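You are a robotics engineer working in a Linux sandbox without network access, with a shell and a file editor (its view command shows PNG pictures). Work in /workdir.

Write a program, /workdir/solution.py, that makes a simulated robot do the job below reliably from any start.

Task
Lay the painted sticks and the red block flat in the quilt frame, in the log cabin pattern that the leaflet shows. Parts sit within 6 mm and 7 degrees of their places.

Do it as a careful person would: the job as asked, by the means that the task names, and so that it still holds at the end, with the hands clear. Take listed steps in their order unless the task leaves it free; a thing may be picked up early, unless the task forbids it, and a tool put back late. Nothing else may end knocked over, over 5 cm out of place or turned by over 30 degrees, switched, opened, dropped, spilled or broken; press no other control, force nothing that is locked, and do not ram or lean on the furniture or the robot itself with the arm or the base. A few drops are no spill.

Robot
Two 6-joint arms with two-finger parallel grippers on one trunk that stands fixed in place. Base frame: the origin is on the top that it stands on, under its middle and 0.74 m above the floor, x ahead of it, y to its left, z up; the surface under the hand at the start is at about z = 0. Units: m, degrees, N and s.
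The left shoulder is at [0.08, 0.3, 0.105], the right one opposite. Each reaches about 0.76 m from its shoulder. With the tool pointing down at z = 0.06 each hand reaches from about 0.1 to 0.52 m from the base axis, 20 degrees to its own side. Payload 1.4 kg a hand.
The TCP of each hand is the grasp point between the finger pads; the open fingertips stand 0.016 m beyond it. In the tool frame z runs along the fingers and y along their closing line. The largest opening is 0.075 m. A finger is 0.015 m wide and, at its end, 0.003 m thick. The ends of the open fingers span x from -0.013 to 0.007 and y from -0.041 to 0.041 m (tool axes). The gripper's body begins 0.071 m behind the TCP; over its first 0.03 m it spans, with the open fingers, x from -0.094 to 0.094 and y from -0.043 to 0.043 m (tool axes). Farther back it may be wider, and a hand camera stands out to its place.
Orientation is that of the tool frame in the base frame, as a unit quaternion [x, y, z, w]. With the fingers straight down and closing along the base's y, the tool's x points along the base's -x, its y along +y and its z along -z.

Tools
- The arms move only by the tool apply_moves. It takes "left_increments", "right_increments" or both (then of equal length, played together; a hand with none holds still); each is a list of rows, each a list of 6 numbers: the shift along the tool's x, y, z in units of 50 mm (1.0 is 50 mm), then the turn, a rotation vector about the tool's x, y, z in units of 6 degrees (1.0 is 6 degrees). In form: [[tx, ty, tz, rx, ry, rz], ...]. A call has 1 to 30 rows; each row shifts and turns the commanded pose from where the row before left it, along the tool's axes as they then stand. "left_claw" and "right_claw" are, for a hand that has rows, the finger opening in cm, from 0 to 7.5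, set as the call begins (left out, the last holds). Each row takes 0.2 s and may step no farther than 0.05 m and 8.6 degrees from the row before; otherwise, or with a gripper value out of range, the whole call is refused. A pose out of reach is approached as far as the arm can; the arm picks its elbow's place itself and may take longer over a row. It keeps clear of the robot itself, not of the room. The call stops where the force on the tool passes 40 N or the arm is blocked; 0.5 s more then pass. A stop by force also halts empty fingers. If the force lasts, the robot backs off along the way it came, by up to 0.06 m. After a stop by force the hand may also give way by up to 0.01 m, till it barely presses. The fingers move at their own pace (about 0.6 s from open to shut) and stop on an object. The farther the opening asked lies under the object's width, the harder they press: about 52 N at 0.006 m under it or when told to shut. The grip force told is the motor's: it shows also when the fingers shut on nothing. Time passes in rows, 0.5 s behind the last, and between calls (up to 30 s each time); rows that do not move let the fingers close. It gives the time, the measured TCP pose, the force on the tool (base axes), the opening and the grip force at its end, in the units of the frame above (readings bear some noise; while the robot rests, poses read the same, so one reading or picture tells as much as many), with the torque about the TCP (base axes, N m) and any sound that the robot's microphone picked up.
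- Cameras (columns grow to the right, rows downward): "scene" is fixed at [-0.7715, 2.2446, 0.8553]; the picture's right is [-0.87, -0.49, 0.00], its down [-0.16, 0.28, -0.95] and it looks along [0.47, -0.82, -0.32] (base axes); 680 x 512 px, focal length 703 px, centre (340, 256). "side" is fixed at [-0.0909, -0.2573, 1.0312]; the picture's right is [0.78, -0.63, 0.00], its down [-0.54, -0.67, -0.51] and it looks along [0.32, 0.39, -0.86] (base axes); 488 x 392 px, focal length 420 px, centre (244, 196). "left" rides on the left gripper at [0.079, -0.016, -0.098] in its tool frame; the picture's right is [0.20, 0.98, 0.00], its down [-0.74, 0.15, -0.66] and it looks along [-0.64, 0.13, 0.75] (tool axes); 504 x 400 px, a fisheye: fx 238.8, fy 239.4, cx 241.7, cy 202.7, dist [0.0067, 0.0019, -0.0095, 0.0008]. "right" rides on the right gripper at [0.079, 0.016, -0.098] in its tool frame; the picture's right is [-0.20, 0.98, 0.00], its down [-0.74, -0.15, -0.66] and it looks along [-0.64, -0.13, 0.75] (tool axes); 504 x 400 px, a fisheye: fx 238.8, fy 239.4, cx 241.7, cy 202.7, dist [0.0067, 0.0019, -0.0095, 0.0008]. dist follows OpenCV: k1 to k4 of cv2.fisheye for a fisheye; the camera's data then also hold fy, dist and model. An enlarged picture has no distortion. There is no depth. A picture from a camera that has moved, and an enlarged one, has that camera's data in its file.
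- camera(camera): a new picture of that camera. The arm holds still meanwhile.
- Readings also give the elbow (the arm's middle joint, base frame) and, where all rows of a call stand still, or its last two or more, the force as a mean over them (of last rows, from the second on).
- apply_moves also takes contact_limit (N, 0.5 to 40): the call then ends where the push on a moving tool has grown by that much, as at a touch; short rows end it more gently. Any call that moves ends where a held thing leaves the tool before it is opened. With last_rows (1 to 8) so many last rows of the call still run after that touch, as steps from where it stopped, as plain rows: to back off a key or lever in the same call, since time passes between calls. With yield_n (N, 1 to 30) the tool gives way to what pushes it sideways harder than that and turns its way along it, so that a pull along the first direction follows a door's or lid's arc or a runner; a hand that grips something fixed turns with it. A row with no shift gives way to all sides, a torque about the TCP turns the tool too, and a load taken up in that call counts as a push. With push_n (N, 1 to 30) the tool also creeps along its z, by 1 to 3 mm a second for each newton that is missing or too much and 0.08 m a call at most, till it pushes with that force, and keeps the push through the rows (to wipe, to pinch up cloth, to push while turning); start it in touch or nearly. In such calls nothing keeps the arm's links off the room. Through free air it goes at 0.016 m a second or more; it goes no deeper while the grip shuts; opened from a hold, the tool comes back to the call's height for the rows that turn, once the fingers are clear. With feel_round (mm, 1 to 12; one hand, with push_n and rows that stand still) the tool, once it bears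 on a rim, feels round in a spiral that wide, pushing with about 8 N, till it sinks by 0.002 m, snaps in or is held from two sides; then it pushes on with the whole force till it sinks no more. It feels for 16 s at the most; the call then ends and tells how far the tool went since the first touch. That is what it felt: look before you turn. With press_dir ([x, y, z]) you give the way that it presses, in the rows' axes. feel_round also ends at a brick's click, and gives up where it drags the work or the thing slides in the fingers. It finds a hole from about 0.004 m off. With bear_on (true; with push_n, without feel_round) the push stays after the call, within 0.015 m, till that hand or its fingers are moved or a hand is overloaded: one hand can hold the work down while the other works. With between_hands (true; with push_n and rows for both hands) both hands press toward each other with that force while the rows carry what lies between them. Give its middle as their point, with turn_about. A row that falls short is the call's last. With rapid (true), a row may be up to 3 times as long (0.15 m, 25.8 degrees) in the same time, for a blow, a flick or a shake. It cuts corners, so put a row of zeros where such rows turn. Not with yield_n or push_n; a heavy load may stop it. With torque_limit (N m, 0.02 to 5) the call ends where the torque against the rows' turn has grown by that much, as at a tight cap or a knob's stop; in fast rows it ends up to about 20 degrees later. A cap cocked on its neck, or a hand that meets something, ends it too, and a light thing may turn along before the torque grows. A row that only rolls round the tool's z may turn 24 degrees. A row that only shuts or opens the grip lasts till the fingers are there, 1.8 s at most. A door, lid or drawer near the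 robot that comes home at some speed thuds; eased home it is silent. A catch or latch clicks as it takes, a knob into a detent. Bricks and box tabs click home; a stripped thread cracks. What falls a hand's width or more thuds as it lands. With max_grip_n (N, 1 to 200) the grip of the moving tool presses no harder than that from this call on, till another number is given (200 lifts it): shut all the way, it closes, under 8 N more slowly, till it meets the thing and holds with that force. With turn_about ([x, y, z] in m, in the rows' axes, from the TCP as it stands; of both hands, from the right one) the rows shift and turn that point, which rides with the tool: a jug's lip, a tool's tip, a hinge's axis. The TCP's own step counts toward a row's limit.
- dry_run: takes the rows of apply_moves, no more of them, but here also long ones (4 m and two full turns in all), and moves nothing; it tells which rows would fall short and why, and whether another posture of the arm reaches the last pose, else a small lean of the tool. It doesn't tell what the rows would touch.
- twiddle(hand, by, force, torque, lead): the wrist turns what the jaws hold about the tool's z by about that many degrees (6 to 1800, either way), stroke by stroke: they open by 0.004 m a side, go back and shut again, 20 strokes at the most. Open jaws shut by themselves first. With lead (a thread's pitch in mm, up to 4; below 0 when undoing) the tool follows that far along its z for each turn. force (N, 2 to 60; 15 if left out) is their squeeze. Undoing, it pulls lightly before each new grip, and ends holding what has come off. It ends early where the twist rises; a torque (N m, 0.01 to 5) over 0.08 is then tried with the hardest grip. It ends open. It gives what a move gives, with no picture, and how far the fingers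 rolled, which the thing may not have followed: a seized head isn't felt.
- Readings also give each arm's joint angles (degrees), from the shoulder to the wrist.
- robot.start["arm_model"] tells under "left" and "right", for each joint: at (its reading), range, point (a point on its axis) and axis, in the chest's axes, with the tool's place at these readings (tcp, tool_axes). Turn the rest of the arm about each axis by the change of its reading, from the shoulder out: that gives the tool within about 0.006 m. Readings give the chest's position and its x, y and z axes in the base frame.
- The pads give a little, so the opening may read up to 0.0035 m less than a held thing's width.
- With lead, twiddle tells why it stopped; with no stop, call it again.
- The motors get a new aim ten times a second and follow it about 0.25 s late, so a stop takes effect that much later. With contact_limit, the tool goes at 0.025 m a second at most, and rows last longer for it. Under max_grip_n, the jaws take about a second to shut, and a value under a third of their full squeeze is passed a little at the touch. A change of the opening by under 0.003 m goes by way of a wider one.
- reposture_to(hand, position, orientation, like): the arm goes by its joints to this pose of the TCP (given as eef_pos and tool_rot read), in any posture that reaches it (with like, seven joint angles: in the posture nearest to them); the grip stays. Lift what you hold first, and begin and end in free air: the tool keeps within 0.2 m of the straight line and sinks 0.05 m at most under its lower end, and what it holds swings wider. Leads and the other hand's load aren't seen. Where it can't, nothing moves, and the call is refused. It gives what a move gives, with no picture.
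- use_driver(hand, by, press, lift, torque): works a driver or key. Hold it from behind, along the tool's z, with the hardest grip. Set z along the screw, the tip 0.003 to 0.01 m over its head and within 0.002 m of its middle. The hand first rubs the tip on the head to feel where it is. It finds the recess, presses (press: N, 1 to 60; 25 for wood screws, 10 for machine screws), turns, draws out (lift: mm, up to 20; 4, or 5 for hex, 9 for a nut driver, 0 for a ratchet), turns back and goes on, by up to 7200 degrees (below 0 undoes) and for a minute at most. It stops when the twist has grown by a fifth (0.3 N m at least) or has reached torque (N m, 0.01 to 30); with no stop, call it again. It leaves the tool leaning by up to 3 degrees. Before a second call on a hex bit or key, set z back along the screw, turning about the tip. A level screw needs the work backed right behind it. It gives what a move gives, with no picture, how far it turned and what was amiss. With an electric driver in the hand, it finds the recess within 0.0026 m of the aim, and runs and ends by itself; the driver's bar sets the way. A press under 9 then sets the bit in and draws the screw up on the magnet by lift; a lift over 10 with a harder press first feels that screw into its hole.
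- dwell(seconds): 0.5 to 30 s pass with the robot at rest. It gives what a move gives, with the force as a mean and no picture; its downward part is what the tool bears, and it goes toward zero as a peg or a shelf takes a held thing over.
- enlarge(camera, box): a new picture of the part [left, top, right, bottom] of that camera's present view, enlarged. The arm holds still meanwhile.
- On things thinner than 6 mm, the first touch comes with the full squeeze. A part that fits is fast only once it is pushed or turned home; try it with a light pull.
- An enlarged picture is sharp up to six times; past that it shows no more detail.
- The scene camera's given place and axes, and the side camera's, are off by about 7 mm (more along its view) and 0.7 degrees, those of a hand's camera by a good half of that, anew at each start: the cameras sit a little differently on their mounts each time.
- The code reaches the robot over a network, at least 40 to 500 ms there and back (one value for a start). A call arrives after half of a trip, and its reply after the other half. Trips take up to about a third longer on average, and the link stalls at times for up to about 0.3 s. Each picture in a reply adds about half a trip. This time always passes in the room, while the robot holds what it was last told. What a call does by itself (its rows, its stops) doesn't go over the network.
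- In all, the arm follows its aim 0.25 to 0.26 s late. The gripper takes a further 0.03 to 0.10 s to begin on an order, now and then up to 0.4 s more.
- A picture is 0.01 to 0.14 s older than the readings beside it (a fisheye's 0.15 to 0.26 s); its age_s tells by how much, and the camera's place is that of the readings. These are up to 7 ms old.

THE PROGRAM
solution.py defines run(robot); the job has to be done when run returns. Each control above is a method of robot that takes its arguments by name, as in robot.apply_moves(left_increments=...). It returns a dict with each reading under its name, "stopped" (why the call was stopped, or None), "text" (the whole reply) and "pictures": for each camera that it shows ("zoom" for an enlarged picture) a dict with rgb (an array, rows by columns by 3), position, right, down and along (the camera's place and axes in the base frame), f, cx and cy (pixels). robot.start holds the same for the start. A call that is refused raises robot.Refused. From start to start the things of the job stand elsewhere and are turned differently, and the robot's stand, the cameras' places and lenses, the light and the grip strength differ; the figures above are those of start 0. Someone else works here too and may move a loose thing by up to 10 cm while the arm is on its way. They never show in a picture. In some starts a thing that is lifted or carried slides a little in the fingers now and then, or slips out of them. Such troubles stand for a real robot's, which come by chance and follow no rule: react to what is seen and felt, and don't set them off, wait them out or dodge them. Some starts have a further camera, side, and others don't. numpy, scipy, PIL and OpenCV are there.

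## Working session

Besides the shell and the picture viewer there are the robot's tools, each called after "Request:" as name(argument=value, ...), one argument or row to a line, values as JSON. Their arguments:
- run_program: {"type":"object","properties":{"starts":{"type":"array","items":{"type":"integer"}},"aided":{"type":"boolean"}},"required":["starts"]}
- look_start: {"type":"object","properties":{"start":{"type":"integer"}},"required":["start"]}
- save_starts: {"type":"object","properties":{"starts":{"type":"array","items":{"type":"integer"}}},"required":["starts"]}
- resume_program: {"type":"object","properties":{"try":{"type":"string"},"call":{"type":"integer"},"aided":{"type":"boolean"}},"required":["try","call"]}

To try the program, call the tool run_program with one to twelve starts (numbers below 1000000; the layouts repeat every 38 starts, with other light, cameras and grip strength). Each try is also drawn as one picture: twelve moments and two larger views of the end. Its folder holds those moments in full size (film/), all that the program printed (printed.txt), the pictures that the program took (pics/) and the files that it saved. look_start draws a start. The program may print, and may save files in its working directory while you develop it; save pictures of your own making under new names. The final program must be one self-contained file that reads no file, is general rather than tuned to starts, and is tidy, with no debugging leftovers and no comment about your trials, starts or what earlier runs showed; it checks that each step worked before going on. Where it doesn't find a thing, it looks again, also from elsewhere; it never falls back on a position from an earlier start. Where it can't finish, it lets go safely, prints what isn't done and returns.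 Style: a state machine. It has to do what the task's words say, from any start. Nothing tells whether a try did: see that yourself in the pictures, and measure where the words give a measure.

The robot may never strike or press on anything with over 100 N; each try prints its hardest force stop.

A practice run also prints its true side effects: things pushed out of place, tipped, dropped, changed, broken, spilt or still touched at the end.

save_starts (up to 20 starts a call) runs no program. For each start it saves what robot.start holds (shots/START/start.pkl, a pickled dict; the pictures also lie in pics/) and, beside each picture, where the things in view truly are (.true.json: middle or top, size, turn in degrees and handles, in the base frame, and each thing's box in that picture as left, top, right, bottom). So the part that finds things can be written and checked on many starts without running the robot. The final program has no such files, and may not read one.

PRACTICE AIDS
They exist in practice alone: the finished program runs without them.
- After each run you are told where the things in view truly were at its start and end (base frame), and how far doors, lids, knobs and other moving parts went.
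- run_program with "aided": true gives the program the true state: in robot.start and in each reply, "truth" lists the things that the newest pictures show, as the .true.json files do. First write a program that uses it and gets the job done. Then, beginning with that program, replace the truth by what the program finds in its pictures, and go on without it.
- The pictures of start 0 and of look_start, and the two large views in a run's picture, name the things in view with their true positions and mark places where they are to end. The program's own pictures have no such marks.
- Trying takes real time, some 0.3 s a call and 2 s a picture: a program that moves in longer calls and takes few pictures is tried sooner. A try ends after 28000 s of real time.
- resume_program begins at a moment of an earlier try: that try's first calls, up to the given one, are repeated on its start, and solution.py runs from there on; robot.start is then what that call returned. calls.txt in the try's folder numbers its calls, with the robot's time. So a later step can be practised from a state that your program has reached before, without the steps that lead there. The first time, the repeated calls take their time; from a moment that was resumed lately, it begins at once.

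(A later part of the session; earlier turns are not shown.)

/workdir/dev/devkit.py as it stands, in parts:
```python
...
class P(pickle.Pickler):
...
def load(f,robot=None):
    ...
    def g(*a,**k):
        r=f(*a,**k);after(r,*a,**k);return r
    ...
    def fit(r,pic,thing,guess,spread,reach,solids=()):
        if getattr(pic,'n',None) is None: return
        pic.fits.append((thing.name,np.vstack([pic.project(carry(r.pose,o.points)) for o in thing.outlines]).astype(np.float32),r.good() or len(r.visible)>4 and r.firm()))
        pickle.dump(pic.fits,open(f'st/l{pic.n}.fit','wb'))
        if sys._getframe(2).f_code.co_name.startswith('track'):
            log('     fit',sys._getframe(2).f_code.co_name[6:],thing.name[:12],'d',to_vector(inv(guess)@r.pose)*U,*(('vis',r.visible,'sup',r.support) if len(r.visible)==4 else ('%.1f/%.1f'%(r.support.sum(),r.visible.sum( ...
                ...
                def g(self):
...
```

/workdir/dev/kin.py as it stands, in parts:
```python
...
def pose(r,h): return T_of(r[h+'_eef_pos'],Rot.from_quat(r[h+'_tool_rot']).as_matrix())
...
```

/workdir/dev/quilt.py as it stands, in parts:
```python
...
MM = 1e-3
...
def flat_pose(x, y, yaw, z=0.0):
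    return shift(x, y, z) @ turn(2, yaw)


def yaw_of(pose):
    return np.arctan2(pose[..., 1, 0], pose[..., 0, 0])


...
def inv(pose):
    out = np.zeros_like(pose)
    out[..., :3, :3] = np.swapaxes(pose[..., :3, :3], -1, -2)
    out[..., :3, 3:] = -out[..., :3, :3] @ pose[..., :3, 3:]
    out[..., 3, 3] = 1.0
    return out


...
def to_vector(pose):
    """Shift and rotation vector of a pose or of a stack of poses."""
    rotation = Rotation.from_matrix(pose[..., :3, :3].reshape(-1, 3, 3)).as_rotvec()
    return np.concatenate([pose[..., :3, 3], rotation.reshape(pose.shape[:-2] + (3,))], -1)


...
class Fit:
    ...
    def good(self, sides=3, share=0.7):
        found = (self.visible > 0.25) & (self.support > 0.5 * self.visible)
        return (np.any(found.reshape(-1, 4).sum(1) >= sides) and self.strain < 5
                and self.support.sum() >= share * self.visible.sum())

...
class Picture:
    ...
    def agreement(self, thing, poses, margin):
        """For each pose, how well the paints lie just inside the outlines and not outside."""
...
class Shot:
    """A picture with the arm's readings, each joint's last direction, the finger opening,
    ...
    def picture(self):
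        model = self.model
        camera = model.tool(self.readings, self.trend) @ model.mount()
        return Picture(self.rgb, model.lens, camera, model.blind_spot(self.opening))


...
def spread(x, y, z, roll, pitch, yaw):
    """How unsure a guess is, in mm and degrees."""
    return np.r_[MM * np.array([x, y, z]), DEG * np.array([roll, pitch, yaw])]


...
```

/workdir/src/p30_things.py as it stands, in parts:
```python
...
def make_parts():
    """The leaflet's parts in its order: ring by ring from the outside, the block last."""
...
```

```bash
cd /workdir; cat src/p90_job.py; cat dev/devkit.py dev/sol_dev.py dev/show.py dev/build.sh
```

```text
# --------------------------------------------------------------------------- the job

class Job:
    """The state machine: each state is a method that gives the next state, or None at the end."""

    ROUNDS_PER_PART = 16
    MOST_TROUBLES = 60

    def __init__(self, robot):
        self.robot = robot
        self.arms = [Arm(robot, hand) for hand in ("left", "right")]
        self.world = World(self.arms)
        self.scout, self.planner = Scout(self.world), Planner(self.world)
        self.arm, self.part, self.pick = None, None, None
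        self.shots, self.frame_sightings, self.charted = [], [], False
        self.rounds, self.pushes, self.troubles = 0, 0, 0

    def run(self, state):
        while state:
            try:
                state = state()
            except (Trouble, self.robot.Refused) as trouble:
                print(f"{self.part.name if self.part else 'survey'}: {trouble}")
                self.troubles += 1
                state = self.recover if self.troubles < self.MOST_TROUBLES else self.finish if state != self.finish else None

    # ----- moving and looking

    def travel(self, arm, goal, opening=None):
        arm.follow(self.world.route(arm, goal, max(arm.opening, opening or 0.0)), opening)

    def park(self, arm):
        """Fold the arm away, as far to its own side as there is room."""
        outward = np.sign(arm.kinematics.base[1])
        goals = np.array([arm.tucked(np.r_[outward * azimuth * DEG, np.zeros(5)]) for azimuth in (40, 20, 0)])
        free = self.world.clearance(arm, goals, OPEN) > 22 * MM
        self.travel(arm, goals[free.argmax() if free.any() else -1])

    def use(self, arm):
        if self.arm not in (None, arm):
            self.park(self.arm)
        self.arm = arm

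    def look(self):
        shot = self.arm.look(self.world.robot_solids(self.arm))
        return shot, shot.picture()

    def look_at(self, points, tool):
        """Look at these points from a good place somewhere above a tool pose."""
        arm = self.arm
        opening = arm.opening if arm.held else OPEN
        postures, strays = self.planner.nearby(arm, tool)
        quality = self.scout.view_quality(arm, postures, points, opening)
        costs = 12 * (quality == 0).mean(1) - 5 * quality.mean(1) + 0.3 * strays
        self.travel(arm, postures[self.planner.ranked(costs, 1)[0]], None if arm.held else OPEN)
        return self.look()

    def tour(self, arm, points, needs, count, decay=0.3):
        """Take pictures from ever new postures, each showing most of what still needs seeing."""
        self.use(arm)
        postures = self.planner.outlooks(arm)
        quality = self.scout.view_quality(arm, postures, points, arm.opening if arm.held else OPEN)
        novelty = np.ones(len(postures))
        for _ in range(count):
            way = np.abs(postures - arm.readings).max(1)
            best = np.argmax(quality @ needs * novelty / (4 + way))
            self.travel(arm, postures[best], None if arm.held else OPEN)
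            needs *= decay ** (1.5 * quality[best])
            novelty *= 1 - np.exp(-(((postures - postures[best]) / (DEG * np.array([40, 40, 50, 40, 25, 70]))) ** 2).sum(1))
            yield self.look()

    def table_points(self):
        x, y = grid(np.arange(0.02, 0.72, 0.04), np.arange(-1, 1, 0.04))
        points = np.c_[x, y, np.full(len(x), 0.4)]
        return points[self.world.borders(points) > -0.3] * (1, 1, 0)

    def frame_points(self):
        return carry(self.world.frame.pose, self.world.frame.outlines[0].points[::4])

    # ----- states: getting to know the table and the arms

    def begin(self):
        for arm in self.arms:
            arm.anchor()
            self.park(arm)
        return self.survey

    def survey(self):
        """Look round the table, and find the frame roughly."""
        points = self.table_points()
        needs = np.ones(len(points))
        for arm in self.arms:
            self.shots += [shot for shot, _ in self.tour(arm, points, needs, 6)]
        sightings = [each for shot in self.shots if (each := self.scout.sight_frame(shot, shot.picture(), True))]
        if not sightings:
            raise Trouble("the frame is not to be seen")
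        self.scout.place_frame(max(sightings, key=lambda each: each.merit).pose)
        return self.calibrate

    def calibrate(self):
        """See the frame from many postures, and work out each arm's errors from that."""
        points, models = self.frame_points(), [arm.model for arm in self.arms]
        for arm in self.arms[::-1]:
            self.shots += [shot for shot, _ in self.tour(arm, points, np.ones(len(points)), 7, decay=1)]
            arm.model.find_fingertips([shot for shot in self.shots if shot.model is arm.model])
        for rough in (True, False):
            self.frame_sightings = [each for shot in self.shots
                                    if (each := self.scout.sight_frame(shot, shot.picture(), rough))]
            if any(sum(each.shot.model is model for each in self.frame_sightings) < 3 for model in models):
                raise Trouble("the frame shows in too few pictures")
            calibrate(models, self.frame_sightings)
        self.world.frame_home = None
        self.scout.place_frame(self.frame_sightings[-1].pose)
        return self.chart

    def chart(self):
        """Find the leaflet, the trays and the parts, and refine the calibration on the parts."""
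        world, scout = self.world, self.scout
        self.find_furniture()
        points = self.table_points()
        needs = np.ones(len(points))
        for shot in self.shots:
            arm = next(arm for arm in self.arms if arm.model is shot.model)
            needs *= 0.3 ** scout.view_quality(arm, shot.readings[None], points, OPEN)[0]
        for arm in self.arms:
            self.shots += [shot for shot, _ in self.tour(arm, points, needs, 4)]
        self.find_furniture()
        for shot in self.shots:
            for sighting in scout.sight_parts(shot, shot.picture(), world.parts):
                sighting.thing.sightings.append(sighting)
        landmarks = [each for part in world.parts for each in scout.believe(part) if each.range < 0.4]
        calibrate([arm.model for arm in self.arms], self.frame_sightings + landmarks)
        for part in world.parts:
            scout.believe(part)
        scout.place_frame(self.frame_sightings[-1].pose)
        world.trays = find_trays(self.shots)
        self.charted = True
        return self.choose

    def find_furniture(self):
        self.world.leaflet, self.world.trays = find_leaflet(self.shots), find_trays(self.shots)

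    # ----- states: one part after the other

    def choose(self):
        """Decide what the next part in the leaflet's order needs."""
        world = self.world
        if not world.loose():
            return self.finish
        part = world.loose()[0]
        if part is not self.part:
            self.part, self.rounds, self.pushes, self.planner.whim = part, 0, 0, 0
        self.rounds += 1
        if self.rounds > self.ROUNDS_PER_PART:
            return self.finish
        if part.pose is None:
            return self.search
        self.pick = self.planner.direct_pick(part) or self.planner.relay_pick(part)
        return self.approach if self.pick else self.drag

    def search(self):
        """Look for the part all over the table."""
        points = self.table_points()
        needs = np.ones(len(points))
        for arm in sorted(self.arms, key=lambda arm: arm is not self.arm):
            for shot, picture in self.tour(arm, points, needs, 8):
                if self.part in self.scout.scan(shot, picture):
                    return self.choose
        raise Trouble("it is not to be seen")

    def confirm(self, tool):
        """Look at the part from above a tool pose; tells whether it lies about where it was thought."""
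        part, was = self.part, self.part.pose
        corners = carry(was, box_corners(part.half + 8 * MM))
        shot, picture = self.look_at(np.vstack([corners, carry(was, spine(part, 4))]), tool)
        if not (part in self.scout.scan(shot, picture) or self.scout.track_part(shot, picture, part, was)):
            self.scout.doubt(part)
            return False
        part.pose = part.pose @ turn(2, wrap(yaw_of(inv(was) @ part.pose), part.period) - yaw_of(inv(was) @ part.pose))
        return np.abs(carry(part.pose, spine(part)) - carry(was, spine(part))).max() < 4 * MM

    def approach(self):
        self.use(self.pick.arm)
        return self.grasp if self.confirm(self.part.pose @ self.pick.grasp) else self.choose

    def grasp(self):
        """Come down on the part, shut the fingers and lift it."""
        arm, part = self.arm, self.part
        goal = part.pose @ self.pick.grasp
        self.travel(arm, arm.raised(arm.model.readings_for(goal), HOVER), self.pick.opening)
        arm.settle(shift(z=15 * MM) @ goal)
        if arm.go(goal)[2] > 3.5 * MM:
            raise Trouble("the fingers came down on something")
        arm.set_fingers(SHUT)
        if abs(arm.opening - 2 * part.half[1]) > 6 * MM:
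            raise Trouble("the fingers did not get it")
        arm.held, arm.hold, part.sightings = part, squared(inv(arm.tool) @ part.pose), []
        arm.follow(arm.raised(arm.readings, HOVER + 6 * MM), speed=0.06)
        if not self.scout.track_hold(arm, self.look()[1]):
            print(f"{part.name}: it does not show clearly in the fingers")
        return self.bring if self.pick.direct else self.put_down

    def put_down(self):
        """Lay the held part on a free spot, to take it anew from there."""
        arm, part = self.arm, self.part
        spot = self.planner.spot(arm, part, inv(arm.hold))
        if spot is None:
            raise Trouble("there is no free spot for it")
        self.travel(arm, arm.model.readings_for(shift(z=HOVER) @ spot @ inv(arm.hold)))
        self.scout.track_hold(arm, self.look()[1])
        arm.go(shift(z=0.5 * MM) @ spot @ inv(arm.hold))
        self.let_go()
        part.pose = flat_pose(*part.pose[:2, 3], yaw_of(part.pose), spot[2, 3])
        return self.choose

    def let_go(self):
        arm = self.arm
        part, arm.held = arm.held, None
        part.pose = arm.tool @ arm.hold
        arm.set_fingers(2 * part.half[1] + RELEASE)
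        arm.go(shift(z=HOVER) @ arm.tool)

    def bring(self):
        """Carry the part over the frame, and see where that stands now."""
        arm, part = self.arm, self.part
        way = self.planner.way_in(arm, part, inv(arm.hold))
        if way is None:
            return self.put_down
        tool = insertion(self.world, part, *way)[1] @ inv(arm.hold)
        if self.scout.track_frame(*self.look_at(self.frame_points(), tool)):
            return self.insert
        return self.find_frame

    def find_frame(self):
        """Look for the frame round its last place."""
        x, y = grid(*[np.linspace(-0.2, 0.2, 9)] * 2)
        points = carry(self.world.frame.pose, np.c_[x, y, 0 * x])
        for shot, picture in self.tour(self.arm, points, np.ones(len(points)), 5, decay=0.7):
            if self.scout.track_frame(shot, picture):
                return self.bring if self.arm.held else self.check
        raise Trouble("the frame is not to be seen")

    def insert(self):
        """Work the part in between its neighbours, and let it go when it is down."""
        arm, part, world, scout = self.arm, self.part, self.world, self.scout
        way = self.planner.way_in(arm, part, inv(arm.hold))
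        if way is None:
            return self.put_down
        hover = insertion(world, part, *way)[0] @ inv(arm.hold)
        self.travel(arm, arm.model.readings_for(hover))
        shot, picture = self.look()
        scout.track_hold(arm, picture)
        if not scout.track_frame(shot, picture):
            raise Trouble("the frame does not show below it")
        tools = insertion(world, part, *way) @ inv(arm.hold)
        if np.linalg.norm(tools[0, :3, 3] - hover[:3, 3]) > 12 * MM:
            return self.bring
        arm.settle(shift(z=7 * MM) @ tools[1], within=1.2 * MM)
        if arm.go(tools[1], speed=0.015)[2] > 2.5 * MM:
            raise Trouble("its first end did not dip in")
        miss = arm.go(tools[2:], speed=0.008)
        hold = arm.hold
        scout.track_hold(arm, self.look()[1])
        lifted = carry(arm.hold, spine(part)) - carry(hold, spine(part))
        if miss[2] + (lifted @ arm.tool[2, :3]).max() > 3.5 * MM:
            raise Trouble("it did not go down")
        self.let_go()
        part.pose = world.frame.pose @ part.slot @ shift(y=way[1])
        self.pushes = 0
        return self.check

    def check(self):
        """See how the part lies in the frame."""
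        arm, part, world, scout = self.arm, self.part, self.world, self.scout
        expected = inv(world.frame.pose) @ part.pose
        points = np.vstack([carry(part.pose, box_corners(part.half + 8 * MM)), self.frame_points()[::4]])
        shot, picture = self.look_at(points, shift(z=-HOVER) @ arm.tool)
        if not scout.track_frame(shot, picture):
            return self.find_frame
        if not (scout.track_part(shot, picture, part, world.frame.pose @ expected) or part in scout.scan(shot, picture)):
            part.pose = None
            raise Trouble("it does not show in the frame")
        along, gap, height, _, pitch, yaw = np.abs(world.offset(part))
        if along > 4 * MM or height + pitch * part.half[0] > 4 * MM or yaw > 15 * DEG:
            return self.choose
        if gap + yaw * part.half[0] > (1 + self.pushes) * MM:
            return self.push if self.pushes < 4 else self.choose
        world.set_laid(world.laid + [part])
        return self.choose

    def push(self):
        """Push the stick sideways against its wall with the shut fingers."""
        part, world = self.part, self.world
        self.pushes += 1
        slot, gap = world.frame.pose @ part.slot, world.offset(part)[1]
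        touch = part.half[1] + 4.2 * MM
        arm, (start, end) = self.planner.shove(part, slot @ shift(y=touch + gap + 5 * MM), slot @ shift(y=touch),
                                               (0, np.pi), DEG * np.array([-15, 0, 15]))
        self.use(arm)
        self.travel(arm, arm.model.readings_for(shift(z=HOVER) @ start), SHUT)
        if arm.go(start)[2] > 3.5 * MM:
            raise Trouble("the fingers came down on something")
        outward = -slot[:3, 1]
        arm.go(shift(*(2.5 * MM * outward)) @ end, speed=0.015)
        back = shift(*(-3 * MM * outward)) @ end
        arm.go([back, shift(z=HOVER) @ back])
        part.pose = slot
        return self.check

    def drag(self):
        raise Trouble("no hand can get at it")

    # ----- states: troubles and the end

    def recover(self):
        """Lift the hand clear, and go on from what it then holds."""
        arm = self.arm
        self.planner.whim += 1
        if arm:
            if arm.held and arm.opening < 2 * arm.held.half[1] - 6 * MM:
                arm.held.pose, arm.held = None, None
            if not arm.held and 6 * MM < arm.opening < 50 * MM:
                arm.set_fingers(arm.opening + 4 * MM)
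            if arm.tool[2, 3] < 0.06:
                arm.follow(arm.raised(arm.readings, HOVER), speed=0.06)
            arm.anchor()
        if not self.charted:
            return self.survey
        if arm.held:
            self.rounds += 1
            self.scout.track_hold(arm, self.look()[1])
            return self.bring if self.rounds % 3 else self.put_down
        return self.choose

    def finish(self):
        """Clear the hands away and tell what is left undone."""
        if self.arm:
            self.park(self.arm)
        left = [part.name for part in self.world.loose()]
        print("Not laid: " + ", ".join(left) if left else "All parts lie in the frame.")


def run(robot):
    job = Job(robot)
    job.run(job.begin)
"""dev wrapper: logs states, calls, fits; pickles the job for resuming."""
import os,sys,time,pickle,json,traceback
os.environ['OMP_NUM_THREADS']=os.environ['OPENBLAS_NUM_THREADS']='1'
import numpy as np,cv2
cv2.setNumThreads(1)
import quilt as Q
from quilt import *
np.set_printoptions(precision=1,suppress=True,linewidth=200)
U=np.r_[[1e3]*3,[1/DEG]*3]
class G: calls=0;clock=0;f=None;looks=0;truth={};job=None;dir='.'
def log(*a):
    if G.f: print(*a,file=G.f,flush=True)
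class Rob:
    def __init__(s,r): s.r=r;s.start=r.start;s.Refused=r.Refused
    def __getattr__(s,n):
        def f(**k):
            r=getattr(s.r,n)(**k);G.calls+=1;G.clock=r.get('clock',G.clock)
            if r.get('truth'): G.truth={t['name']:t for t in r['truth']}
            if r.get('stopped'): log('   STOP',G.calls,r['stopped'])
            if n=='dry_run' and 'would fall' in r['text']: log('   dry',r['text'][:150].replace('\n',' '))
            t=r.get('text','')
            for line in t.split('\n'):
                if 'sound' in line or 'heard' in line or 'thud' in line: log('   SOUND',G.calls,line[:150])
            G.last=r
            return r
        return f
RGB={}
class P(pickle.Pickler):
    def persistent_id(s,o):
        if isinstance(o,Rob): return ('robot',)
        if isinstance(o,np.ndarray) and o.nbytes>150000:
            if id(o) not in RGB:
                f=os.path.abspath(f'st/a{len(RGB)}.npy');np.save(f,o);RGB[id(o)]=(f,o)
            return ('npy',RGB[id(o)][0])
def load(f,robot=None):
    C={}
    class UP(pickle.Unpickler):
        def persistent_load(s,p):
            if p[0]=='robot': return robot
            if p[1] not in C:
                C[p[1]]=np.load(p[1]) if p[0]=='npy' else cv2.imread(p[1])[...,::-1].copy();RGB[id(C[p[1]])]=(p[1],C[p[1]])
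            return C[p[1]]
    return UP(open(f,'rb')).load()
def hook(cls,name,after):
    f=getattr(cls,name)
    def g(*a,**k):
        r=f(*a,**k);after(r,*a,**k);return r
    setattr(cls,name,g)
def install():
    def fit(r,pic,thing,guess,spread,reach,solids=()):
        if getattr(pic,'n',None) is None: return
        pic.fits.append((thing.name,np.vstack([pic.project(carry(r.pose,o.points)) for o in thing.outlines]).astype(np.float32),r.good() or len(r.visible)>4 and r.firm()))
        pickle.dump(pic.fits,open(f'st/l{pic.n}.fit','wb'))
        if sys._getframe(2).f_code.co_name.startswith('track'):
            log('     fit',sys._getframe(2).f_code.co_name[6:],thing.name[:12],'d',to_vector(inv(guess)@r.pose)*U,*(('vis',r.visible,'sup',r.support) if len(r.visible)==4 else ('%.1f/%.1f'%(r.support.sum(),r.visible.sum()),'firm' if r.firm() else 'WEAK')),'str %.1f'%r.strain)
    hook(Picture,'fit',fit)
    def look(r,job):
        r[1].n=G.calls;r[1].fits=[];cv2.imwrite(f'st/l{G.calls}.png',r[0].rgb[...,::-1]);s=r[0]
        pickle.dump(dict(hand=job.arm.hand,readings=s.readings,trend=s.trend,opening=s.opening,screens=s.screens,truth=G.truth),open(f'st/l{G.calls}.shot','wb'))
        log('   look',G.calls,job.arm.hand,'tcp',job.arm.tool[:3,3]*1e3)
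    hook(Job,'look',look)
    hook(Arm,'go',lambda r,arm,*a,**k:log('   go',G.calls,sys._getframe(2).f_code.co_name,'miss',r*1e3,'F',G.last.get(arm.hand+'_wrist_force')))
    def sent(r,arm,*a,**k):
        d=(arm.aim-arm.readings)/DEG
        if abs(d).max()>1.8: log('   DEV',G.calls,d,'q',arm.readings/DEG,[l[:200] for l in G.last['text'].split('\n') if ':' not in l[:22] or 'short' in l])
    hook(Arm,'send',sent)
    hook(Arm,'set_fingers',lambda r,arm,o:log('   fingers',G.calls,'%.1f -> %.1f'%(o*1e3,arm.opening*1e3)))
    hook(World,'offset',lambda r,w,p:log('   offset',r*U) if sys._getframe(2).f_code.co_name=='check' else 0)
    hook(Planner,'way_in',lambda r,*a:log('   way',r) if sys._getframe(2).f_code.co_name=='insert' else 0)
STATES='begin survey calibrate chart choose search approach grasp put_down bring find_frame insert check push press drag recover inspect finish'.split()
def describe(job,n):
    p=job.part;x=''
    if n in('approach','drag') and p.pose is not None:
        x=f'at {p.pose[:3,3]*1e3} yaw {yaw_of(p.pose)/DEG:.0f}'
        if n=='approach': k=job.pick;x+=f' {k.arm.hand} {"direct" if k.direct else "RELAY"} grasp {to_vector(k.grasp)[:3]*1e3} z {k.grasp[:3,2].round(2).tolist()} open {k.opening*1e3:.0f}'
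    return (p.name if p else '')+' '+x
def report(job):
    T=G.truth
    if 'quilt frame' not in T: return
    f=T['quilt frame'];y=yaw_of(job.world.frame.pose);F=flat_pose(*f['centre'][:2],y+wrap(f['yaw']*DEG-y,np.pi/2));out=[]
    for p in job.world.parts:
        if p.name in T:
            t=T[p.name];o=inv(F@p.slot)@flat_pose(*t['centre'][:2],t['yaw']*DEG,t['centre'][2]);out.append((np.linalg.norm(o[:3,3])*1e3,abs(wrap(yaw_of(o),p.period))/DEG,t['tilt']))
    log('TRUTH n',len(out),'worst mm/deg/tilt',np.max(out,0))
def main(robot,resume=None,after=None,until=None):
    os.makedirs('st',exist_ok=True);G.f=open('log.txt','w');robot=Rob(robot);install()
    if resume:
        G.calls,first,job=load(resume,robot)
    else: job,first=Job(robot),'begin'
    G.job=job
    for n in STATES:
        if hasattr(Job,n):
            def mk(n,f):
                def g(self):
                    if until and until(self,n): return None
                    log(f'{G.calls} t={G.clock:.0f} cpu={time.process_time():.0f} {n.upper()}',describe(self,n))
                    if self.charted or n in('chart','calibrate'): P(open(f'st/s{G.calls}_{n}.pkl','wb')).dump((G.calls,n,self))
                    try: r=f(self)
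                    except (Trouble,robot.Refused) as e: log('   TROUBLE',e);raise
                    if n=='chart':
                        w=self.world;log('   leaflet',w.leaflet and w.leaflet.pose[:2,3]*1e3,'trays',[(t.pose[:2,3]*1e3,(t.boxes[0][1][1]*1e3).round(),(t.boxes[1][1][1]*1e3).round()) for t in w.trays],'frame',w.frame.pose[:2,3]*1e3,[sum(e.shot.model is a.model for e in self.frame_sightings) for a in self.arms])
                        log('   seen',{p.name[0]+p.paint[:3]:(len(self.scout.believe(p)),len(p.sightings)) for p in w.parts})
                    return r
                g.__name__=n;return g
            setattr(Job,n,mk(n,getattr(Job,n)))
    try:
        if after: after(job,robot)
        else: job.run(getattr(job,first))
    except Exception: log(traceback.format_exc());raise
    finally:
        log('END',G.calls,G.clock,'laid',len(job.world.laid),'troubles',job.troubles)
    if robot.start.get('truth'): robot.camera(camera='scene');report(job)
import sys
sys.path.insert(0,'/workdir/dev')
import devkit
def run(robot):
    devkit.main(robot,until=lambda job,n:len(job.world.laid)>=4 or job.troubles>4)
import sys,pickle,glob,cv2,numpy as np
d=glob.glob('/workdir/runs/'+sys.argv[1]+'*')[0];k=float(sys.argv[2]);ims=[]
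for n in sys.argv[3:]:
    I=cv2.resize(cv2.imread(f'{d}/st/l{n}.png'),None,fx=k,fy=k,interpolation=cv2.INTER_CUBIC if k>1 else cv2.INTER_AREA)
    try: F=pickle.load(open(f'{d}/st/l{n}.fit','rb'))
    except Exception: F=[]
    for name,px,ok in F:
        for u in px[::2]:
            if np.isfinite(u).all() and abs(u).max()<2000: cv2.circle(I,tuple(int(round(x)) for x in ((u+.5)*k-.5)*16),10,(0,255,0) if ok else (0,0,255),-1,cv2.LINE_AA,4)
    cv2.putText(I,n,(5,18),0,.6,(0,255,255),2);ims.append(I)
c=max(1,int(1550//ims[0].shape[1]));c=min(c,len(ims))
while len(ims)%c: ims.append(0*ims[0])
cv2.imwrite('/workdir/v/a.png',np.vstack([np.hstack(ims[i:i+c]) for i in range(0,len(ims),c)]))
#!/bin/bash
cat /workdir/src/p*.py > /workdir/dev/quilt.py
```

```bash
cd /workdir; cat dev/t27.py; ls runs; cat runs/014_start5/log.txt | tail -60 | cut -c1-220; python dev/show.py 012 1.5 135 142 149 160
```

```text
from lib import *
import quilt,collections
CAL=pickle.load(open('cal_true2.pkl','rb'));R=collections.defaultdict(list)
mode=sys.argv[1]
if mode=='top': quilt.DARK_PAINTS=()
if mode=='all': quilt.DARK_PAINTS=tuple(PAINTS)
for s in (1,7,14,22,28,0,2,11):
    D=ld(s);M,S=shots_of(D)
    for h,m in M.items(): m.errors,m.fingertips=CAL[s][h]
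    P=make_parts()
    for x in S:
        if x.l['h']=='right' and s in (0,2,11): continue
        p=x.picture();T={t['name']:t for t in x.l['truth']}
        for part in P:
            t=T.get(part.name)
            if not t: continue
            g=flat_pose(*t['centre'][:2],t['yaw']*DEG,t['centre'][2]);d=np.linalg.norm(g[:3,3]-p.camera[:3,3])
            if d>.36: continue
            f=p.fit(part,g,spread(6,6,8,.5,.5,3),5)
            if f.visible.min()<.7: continue
            R[part.paint].append((d,f.good(4,.8),(f.pose[2,3]-g[2,3])*1e3,np.linalg.norm(f.pose[:2,3]-g[:2,3])*1e3,p.agreement(part,f.pose[None],2.5*MM)[0]))
for c,v in R.items():
    v=np.array(v);out=[c]
    for k in (v[:,0]<.25,v[:,0]>=.25):
        a=v[k&(v[:,1]>0)];out.append('%d/%d dz %.1f+-%.1f xy %.1f sc %.2f |'%(len(a),k.sum(),np.median(a[:,2]),a[:,2].std(),np.median(a[:,3]),np.percentile(a[:,4],10)))
    print(mode,*out)
003_start3
004_start9
005_start13
005_start7
005_start9
006_start9
007_start0
008_start0
008_start1
008_start11
008_start12
008_start14
008_start18
008_start2
008_start22
008_start28
008_start33
008_start37
008_start7
009_start1
009_start13
009_start7
009_start9
010_start0
011_start0
012_start5
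013_start5
014_start5
[-68.4  54.   25.4  89.3 -34.7 102.3] [-68.2  53.4  26.   88.8 -34.1 101.6]
   DEV 136 [-6.5  8.7 -2.8 -4.3 -1.3  1.4] q [-70.   55.6  25.   86.7 -34.3 102.1] ['left hand out of reach, approached as far as the arm can: row 3 (row 3: the arm would meet the other arm; short by 0.024 m and 2.0 degr
[-76.6  64.3  22.2  82.4 -35.6 103.5] [-70.   55.6  25.   86.7 -34.3 102.1] 0.026
s: [70.0, 55.6, 0.0, 38.7, 72.9, 124.3, -102.1]
left_elbow: [0.1426, 0.0761, 0.2529]
left hand out of reach, approached as far as the arm can: row 3 (row 3: the arm would meet the other arm; short by 0.024 m and 2.0 degrees)
right_eef_pos: [0.319, -0.3017, 0.1286]
right_tool_rot: [-0.003, 0.998, -0.003, 0.066]
right_wrist_force: [-1.9, 0.2, -1.7]
right_ft_torque: [0.05, -0.02, 0.04]
right_finger_gap: 0.0752
right_gripper_force: 0.1
right_joint angles: [-0.1, -0.3, 0.0, 103.2, 69.4, 90.3, -0.5]
right_elbow: [0.08, -0.2989, 0.3707]
left joints allow a turn about the tool's z of: [10.0, 0.0]
chest position: [0.0002, 0.0001, 0.1049]
chest axes: [[1.0, 0.0, 0.0], [0.0, 1.0, 0.0], [0.0, 0.0, 1.0]]
   look 140 left tcp [385.  263.8  48.8]
924.9 0.1425766963289006
   look 143 left tcp [342.8 303.6  49.5]
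1241.6 0.15273541402666055
END 144 365.9 laid 0 troubles 1
```

View /workdir/v/a.png

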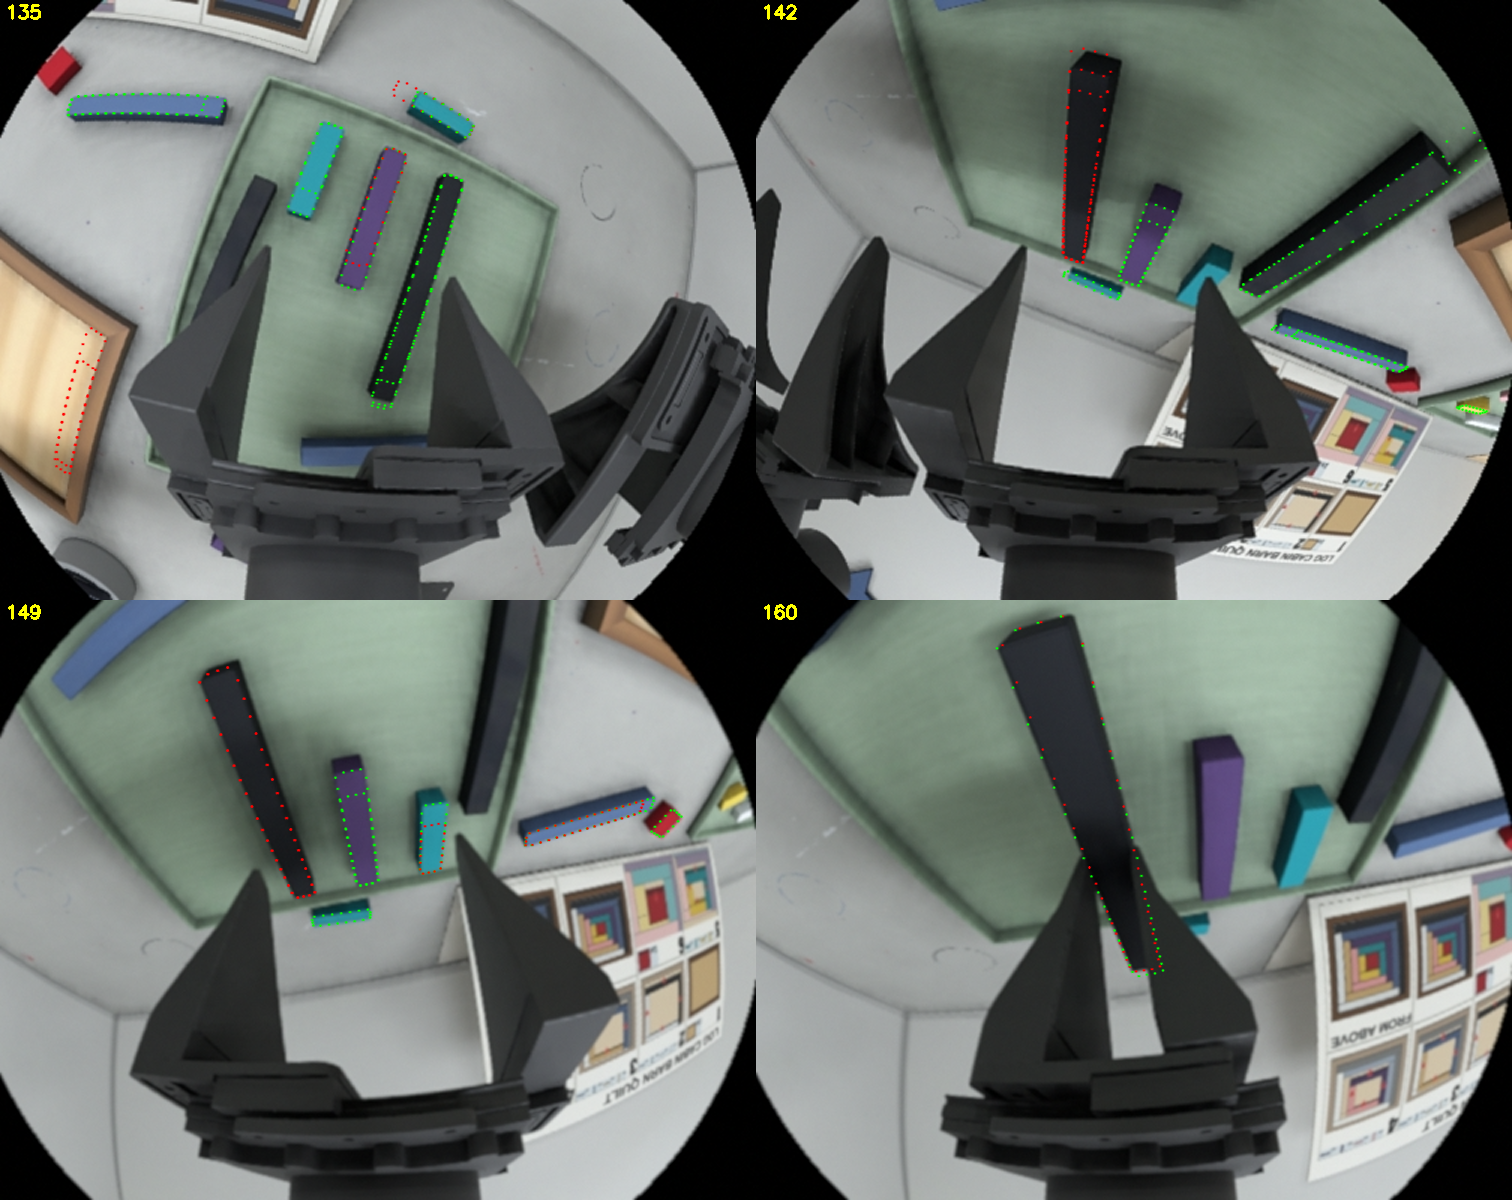

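```bash
cd /workdir; ls runs/012_start5/st | grep -v npy | tr '\n' ' ' | cut -c1-1800; echo; grep -v "^   look" runs/012_start5/log.txt | cut -c1-200 | head -70; cat dev/lib.py
```

```text
l10.png l10.shot l100.png l100.shot l105.fit l105.png l105.shot l107.fit l107.png l107.shot l109.fit l109.png l109.shot l111.fit l111.png l111.shot l113.fit l113.png l113.shot l115.fit l115.png l115.shot l118.fit l118.png l118.shot l12.png l12.shot l120.fit l120.png l120.shot l124.fit l124.png l124.shot l126.fit l126.png l126.shot l128.fit l128.png l128.shot l130.fit l130.png l130.shot l135.fit l135.png l135.shot l14.png l14.shot l142.fit l142.png l142.shot l144.fit l144.png l144.shot l146.fit l146.png l146.shot l149.fit l149.png l149.shot l151.fit l151.png l151.shot l153.fit l153.png l153.shot l16.png l16.shot l160.fit l160.png l160.shot l162.fit l162.png l162.shot l168.fit l168.png l168.shot l170.fit l170.png l170.shot l172.fit l172.png l172.shot l175.fit l175.png l175.shot l177.fit l177.png l177.shot l179.fit l179.png l179.shot l185.fit l185.png l185.shot l187.fit l187.png l187.shot l189.fit l189.png l189.shot l19.png l19.shot l195.fit l195.png l195.shot l197.fit l197.png l197.shot l202.fit l202.png l202.shot l21.png l21.shot l23.png l23.shot l25.png l25.shot l27.png l27.shot l30.png l30.shot l32.png l32.shot l34.png l34.shot l36.png l36.shot l38.png l38.shot l40.png l40.shot l42.png l42.shot l45.png l45.shot l48.png l48.shot l50.png l50.shot l52.png l52.shot l54.png l54.shot l56.png l56.shot l58.png l58.shot l6.png l6.shot l60.png l60.shot l62.png l62.shot l64.png l64.shot l66.png l66.shot l68.png l68.shot l72.png l72.shot l74.png l74.shot l76.png l76.shot l78.png l78.shot l8.png l8.shot l83.fit l83.png l83.shot l85.fit l85.png l85.shot l87.fit l87.png l87.shot l89.fit l89.png l89.shot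 l92.fit l92.png l92.shot l94.fit l94.png l94.shot l96.fit l96.png l96.shot l98.png l98.shot s101_recover.pkl s102_choose.pkl s102_search.pkl s130_choose.pkl s131_approach.pkl s135_gra

0 t=0 cpu=1 BEGIN  
4 t=6 cpu=1 SURVEY  
30 t=64 cpu=5 CALIBRATE  
60 t=125 cpu=21 CHART  
   leaflet [550.  128.9] trays [(array([372., 383.]), np.float64(159.0), np.float64(138.0)), (array([ 366. , -191.5]), np.float64(165.0), np.float64(140.0))] frame [218.8  99.2] [10, 9]
   seen {'lbla': (4, 4), 'sbla': (6, 6), 'lwhi': (4, 4), 'swhi': (2, 2), 'lblu': (6, 6), 'sblu': (7, 7), 'lbei': (7, 7), 'sbei': (11, 12), 'lpur': (8, 8), 'spur': (7, 7), 'lpin': (10, 10), 'spin': (9,
78 t=189 cpu=52 CHOOSE  
79 t=189 cpu=52 APPROACH long black stick at [ 400.6 -213.8   15.5] yaw 1 left direct grasp [-77.7   0.   14.8] z [0.61, -0.0, -0.79] open 35
     fit part long black s d [-2.5 -1.  -0.2  0.   0.1 -0.1] vis [1.  0.6 0.  0.4] sup [1.  0.1 0.  0.4] str 0.1
83 t=228 cpu=53 CHOOSE long black stick 
83 t=228 cpu=53 SEARCH long black stick 
   TROUBLE row 1 steps farther than a row can; nothing moved
101 t=269 cpu=59 RECOVER long black stick 
102 t=270 cpu=59 CHOOSE long black stick 
102 t=270 cpu=59 SEARCH long black stick 
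130 t=340 cpu=68 CHOOSE long black stick 
131 t=340 cpu=68 APPROACH long black stick at [ 394.8 -216.    17.8] yaw 0 left direct grasp [-77.7   0.   14.8] z [0.61, -0.0, -0.79] open 26
     fit part long black s d [ 2.   2.3 -0.8  0.2 -0.1  0.5] vis [1.  0.8 0.  0.8] sup [1.  0.8 0.  0.8] str 0.4
135 t=353 cpu=68 GRASP long black stick 
   TROUBLE row 1 steps farther than a row can; nothing moved
137 t=355 cpu=68 RECOVER long black stick 
   fingers 138 30.2 -> 30.0
139 t=358 cpu=68 CHOOSE long black stick 
139 t=358 cpu=70 APPROACH long black stick at [ 396.8 -213.7   17.1] yaw 1 left RELAY grasp [-8.   4.3 12.8] z [0.5, -0.27, -0.82] open 35
     fit part long black s d [-1.2 -0.8 -3.9 -0.1  2.  -0.8] vis [1. 1. 1. 1.] sup [0.8 0.1 0.8 1. ] str 2.0
142 t=370 cpu=71 CHOOSE long black stick 
142 t=370 cpu=71 SEARCH long black stick 
146 t=378 cpu=73 CHOOSE long black stick 
146 t=378 cpu=74 APPROACH long black stick at [ 403.6 -214.    14.3] yaw 0 right RELAY grasp [-2.1  0.  14.6] z [0.13, 0.0, -0.99] open 35
     fit part long black s d [-4.9 -1.7  0.1 -0.1  0.3 -0.1] vis [1. 1. 1. 1.] sup [1.  0.2 0.2 1. ] str 0.3
149 t=387 cpu=75 CHOOSE long black stick 
149 t=387 cpu=75 SEARCH long black stick 
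151 t=391 cpu=76 CHOOSE long black stick 
151 t=391 cpu=78 APPROACH long black stick at [ 398.5 -215.9   14.2] yaw -1 right RELAY grasp [-4.1  0.  15. ] z [0.26, 0.0, -0.97] open 35
153 t=397 cpu=79 GRASP long black stick 
   go 155 settle miss [1.6 1.3 2.9] F [-3.9, -1.4, -0.7]
   go 156 settle miss [0.1 0.  0.7] F [0.9, 0.3, 1.8]
   go 157 grasp miss [-0.9  0.9  0.7] F [-2.1, -1.4, 1.6]
   fingers 158 0.0 -> 16.5
     fit hold long black s d [-1.1  1.2  0.3 -0.3 -0.  -0.6] vis [0.  0.4 1.  0.6] sup [0.  0.3 0.8 0.2] str 0.4
     fit hold long black s d [-2.1  1.9  4.8 -1.7  0.7 -0.2] vis [0.  0.4 1.  0.6] sup [0.  0.4 0.8 0.6] str 1.2
160 t=407 cpu=79 PUT_DOWN long black stick 
     fit hold long black s d [ 0.  -0.   0.2 -0.1 -0.1 -0.1] vis [0.  0.4 1.  0.6] sup [0.  0.4 0.8 0.6] str 0.2
   go 163 put_down miss [-0.5 -0.3  6. ] F [1.9, 1.4, 7.6]
   fingers 164 25.0 -> 25.0
   go 165 let_go miss [-0.5 -0.7 -1.5] F [0.1, 0.4, -2.5]
165 t=418 cpu=80 CHOOSE long black stick 
165 t=418 cpu=80 APPROACH long black stick at [ 359.5 -210.3   14. ] yaw -75 right direct grasp [-20.6  -0.   15.1] z [-0.13, 0.0, -0.99] open 35
168 t=427 cpu=81 CHOOSE long black stick 
168 t=427 cpu=81 APPROACH long black stick at [ 358.7 -215.7   14.2] yaw -75 right direct grasp [ 4.1 -0.  15.5] z [-0.26, 0.0, -0.97] open 35
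     fit part long black s d [ 0.5  0.1  0.3 -0.   0.1  0.1] vis [1. 1. 1. 1.] sup [0.2 1.  1.  0.1] str 0.1
170 t=430 cpu=82 CHOOSE long black stick 
170 t=430 cpu=82 SEARCH long black stick 
175 t=444 cpu=84 CHOOSE long black stick 
175 t=444 cpu=84 APPROACH long black stick at [ 356.4 -215.2   14.7] yaw 105 right direct grasp [26.8 -0.  15.5] z [-0.26, 0.0, -0.97] open 35
177 t=450 cpu=85 CHOOSE long black stick 
177 t=450 cpu=85 APPROACH long black stick at [ 357.5 -210.8   16.3] yaw 105 right direct grasp [ 4.1 -0.  15.5] z [-0.26, 0.0, -0.97] open 35
179 t=452 cpu=86 GRASP long black stick 
   go 181 settle miss [0.7 1.  0.6] F [-3.3, -1.2, -1.7]
   go 182 grasp miss [ 0.4  0.3 -0.5] F [-0.5, 0.0, 1.6]
   fingers 183 0.0 -> 16.1
     fit hold long black s d [ 0.7 -1.2  0.4  0.4 -0.  -0.5] vis [1.  0.6 0.  0.4] sup [0.8 0.2 0.  0.3] str 0.6
     fit hold long black s d [ 1.7 -1.9  4.7  2.3 -0.8 -0.1] vis [1.  0.6 0.  0.4] sup [0.8 0.6 0.  0.4] str 1.2
185 t=461 cpu=86 BRING long black stick 
     fit frame quilt frame d [-0.2  1.  -0.4 -0.1 -0.1 -0.1] 5.5/5.6 firm str 0.2
187 t=468 cpu=86 INSERT long black stick 
   way ((1, 0), np.float64(0.011))
     fit hold long black s d [-0.  -0.  -0.  -0.   0.1 -0. ] vis [1.  0.6 0.  0.4] sup [0.7 0.5 0.  0.4] str 0.2
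     fit frame quilt frame d [-0.2  0.3 -0.6 -0.  -0.   0.2] 3.7/4.4 firm str 0.3
   go 190 settle miss [-2.2 -1.3 -0.4] F [-0.5, -1.6, 0.8]
import pickle,time,sys,json,glob
from quilt import *
np.set_printoptions(precision=2,suppress=True,linewidth=180)
U=np.r_[[1e3]*3,[1/DEG]*3]
def ld(s): return pickle.load(open(f'/workdir/runs/008_start{s}/log.pkl','rb'))
def shots_of(D,hands=('left','right')):
    M={h:ArmModel(D['start'],h) for h in hands};S=[]
    for l in D['log']:
        if 'pic' in l and l['h'] in hands:
            m=M[l['h']];s=Shot(m,l['pic']['rgb'],m.kinematics.read(l['r'],l['h']),np.sign(l['qs'][-1]-l['qs'][-2]),l['r'][l['h']+'_finger_gap'],[]);s.l=l;S.append(s)
    return M,S
def errs(m):
    e=m.errors;return ' '.join(str(x) for x in (e[:6]/DEG,e[6:12]*U,e[13:17]/DEG,e[18:24]/DEG,e[24:]*[1e3,1e3,1e3,1/DEG,1/DEG]))
def draw(I,pic,thing,pose,col=(255,0,0),k=1):
    for o in thing.outlines:
        for u in pic.project(carry(pose,o.points)): 
            if np.isfinite(u).all(): cv2.circle(I,tuple(int(round(x)) for x in ((u+.5)*k-.5)*16),8,col,-1,cv2.LINE_AA,4)
def save(ims,cols,f='/workdir/v/a.png',scale=1):
    ims=list(ims)
    while len(ims)%cols: ims.append(np.zeros_like(ims[0]))
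    M=np.vstack([np.hstack(ims[i:i+cols]) for i in range(0,len(ims),cols)])
    if scale!=1: M=cv2.resize(M,None,fx=scale,fy=scale,interpolation=cv2.INTER_AREA)
    cv2.imwrite(f,M[...,::-1])
```

```bash
cd /workdir; sed -i 's/^DARK_PAINTS = .*/DARK_PAINTS = ("black",)/' src/p30_things.py; dev/build.sh; ls runs/012_start5/st/*.pkl | tr '\n' ' '; cat > dev/t28.py <<'E'
from lib import *
import devkit,quilt
d='/workdir/runs/012_start5/st/'
_,_,job=devkit.load(d+'s153_grasp.pkl')
M={a.hand:a.model for a in job.arms}
P=make_parts();old={p.name:p for p in job.world.parts}
ims=[]
for name,ns in (('long black stick',[int(f.split('/l')[-1][:-4]) for f in glob.glob(d+'l*.png') if int(f.split('/l')[-1][:-4])<=153]),):
  for k in (0,1):
    part=P[k];g=old[part.name].pose;g=flat_pose(*g[:2,3],yaw_of(g),.014)
    print(part.name,g[:3,3]*1e3)
    for n in sorted(ns):
        s=pickle.load(open(d+f'l{n}.shot','rb'));rgb=cv2.imread(d+f'l{n}.png')[...,::-1].copy()
        sh=Shot(M[s['hand']],rgb,s['readings'],s['trend'],s['opening'],s['screens']);p=sh.picture()
        r=np.linalg.norm(g[:3,3]-p.camera[:3,3])
        if r>.36: continue
        f=p.fit(part,g,spread(4,4,2.5,.6,.6,4),7,sh.screens)
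        if f.visible.sum()<2.5: continue
        print(n,s['hand'],'%.2f'%r,to_vector(inv(g)@f.pose)*U,f.visible,f.support,f.good(4,.8),'%.2f'%p.agreement(part,f.pose[None],2.5*MM)[0])
E
cd dev; python t28.py
```

```text
runs/012_start5/st/s101_recover.pkl runs/012_start5/st/s102_choose.pkl runs/012_start5/st/s102_search.pkl runs/012_start5/st/s130_choose.pkl runs/012_start5/st/s131_approach.pkl runs/012_start5/st/s135_grasp.pkl runs/012_start5/st/s137_recover.pkl runs/012_start5/st/s139_approach.pkl runs/012_start5/st/s139_choose.pkl runs/012_start5/st/s142_choose.pkl runs/012_start5/st/s142_search.pkl runs/012_start5/st/s146_approach.pkl runs/012_start5/st/s146_choose.pkl runs/012_start5/st/s149_choose.pkl runs/012_start5/st/s149_search.pkl runs/012_start5/st/s151_approach.pkl runs/012_start5/st/s151_choose.pkl runs/012_start5/st/s153_grasp.pkl runs/012_start5/st/s160_put_down.pkl runs/012_start5/st/s165_approach.pkl runs/012_start5/st/s165_choose.pkl runs/012_start5/st/s168_approach.pkl runs/012_start5/st/s168_choose.pkl runs/012_start5/st/s170_choose.pkl runs/012_start5/st/s170_search.pkl runs/012_start5/st/s175_approach.pkl runs/012_start5/st/s175_choose.pkl runs/012_start5/st/s177_approach.pkl runs/012_start5/st/s177_choose.pkl runs/012_start5/st/s179_grasp.pkl runs/012_start5/st/s185_bring.pkl runs/012_start5/st/s187_insert.pkl runs/012_start5/st/s192_recover.pkl runs/012_start5/st/s195_put_down.pkl runs/012_start5/st/s200_approach.pkl runs/012_start5/st/s200_choose.pkl runs/012_start5/st/s202_choose.pkl runs/012_start5/st/s202_finish.pkl runs/012_start5/st/s30_calibrate.pkl runs/012_start5/st/s60_chart.pkl runs/012_start5/st/s78_choose.pkl runs/012_start5/st/s79_approach.pkl runs/012_start5/st/s83_choose.pkl runs/012_start5/st/s83_search.pkl long black stick [ 398.9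 -215.9   14. ]
19 right 0.32 [ 1.9 -1.  -2.1 -0.  -0.1  0. ] [1. 1. 0. 1.] [1. 1. 0. 1.] False 0.61
25 right 0.27 [ 3.8 -1.4 -3.6 -0.5 -0.2  0.1] [1. 1. 1. 1.] [1. 1. 1. 1.] True 0.67
124 right 0.27 [ 2.8  0.4 -1.5 -0.   0.4  0.2] [1. 1. 1. 1.] [1.  1.  1.  0.9] True 0.60
135 left 0.27 [ 1.2 -0.7 -4.2 -0.5  0.   0.3] [1.  0.9 0.  0.8] [1.  0.9 0.  0.8] False 0.50
142 left 0.22 [ 2.9 -0.6 -6.1 -0.4  0.1 -0. ] [1. 1. 1. 1.] [1. 1. 1. 1.] True 0.59
149 right 0.22 [ 3.4 -0.9 -3.3 -0.5 -0.3  0.3] [1. 1. 1. 1.] [1. 1. 1. 1.] True 0.57
153 right 0.24 [ 3.4 -0.4 -2.8 -0.7 -0.2  0. ] [1. 1. 1. 1.] [0.8 1.  0.8 1. ] True 0.63
short black stick [356.3 -77.5  14. ]
19 right 0.32 [ 0.6  0.3 -2.3 -0.1 -0.1 -0.7] [0.  0.8 1.  0.8] [0.  0.7 1.  0.6] False 0.26
27 right 0.34 [ 0.9  1.4 -2.4 -0.3 -0.1 -0.5] [1. 1. 1. 1.] [1.  1.  1.  0.8] True 0.52
34 right 0.30 [-1.9  2.6 -3.2  0.5 -0.  -0.1] [1. 1. 1. 1.] [1. 1. 1. 1.] True 0.63
36 right 0.36 [-4.   3.6 -2.6  0.2 -0.2 -0.6] [1. 1. 1. 1.] [1.  0.8 1.  1. ] True 0.39
54 left 0.31 [-1.   3.5 -2.9  0.4  0.  -0.2] [1. 1. 1. 1.] [1. 1. 1. 1.] True 0.60
142 left 0.21 [ 0.7 -0.1 -5.9 -0.1  0.4 -0.7] [1. 1. 1. 1.] [1.  1.  1.  0.8] True 0.20
149 right 0.21 [-1.9 -1.2 -4.9 -0.2 -0.1 -0.4] [0.  0.9 1.  0.9] [0.  0.9 1.  0.8] False 0.28
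153 right 0.25 [-0.7 -1.5 -3.5 -0.1 -0.  -0.5] [0. 1. 1. 1.] [0.  1.  1.  0.6] False 0.26
```

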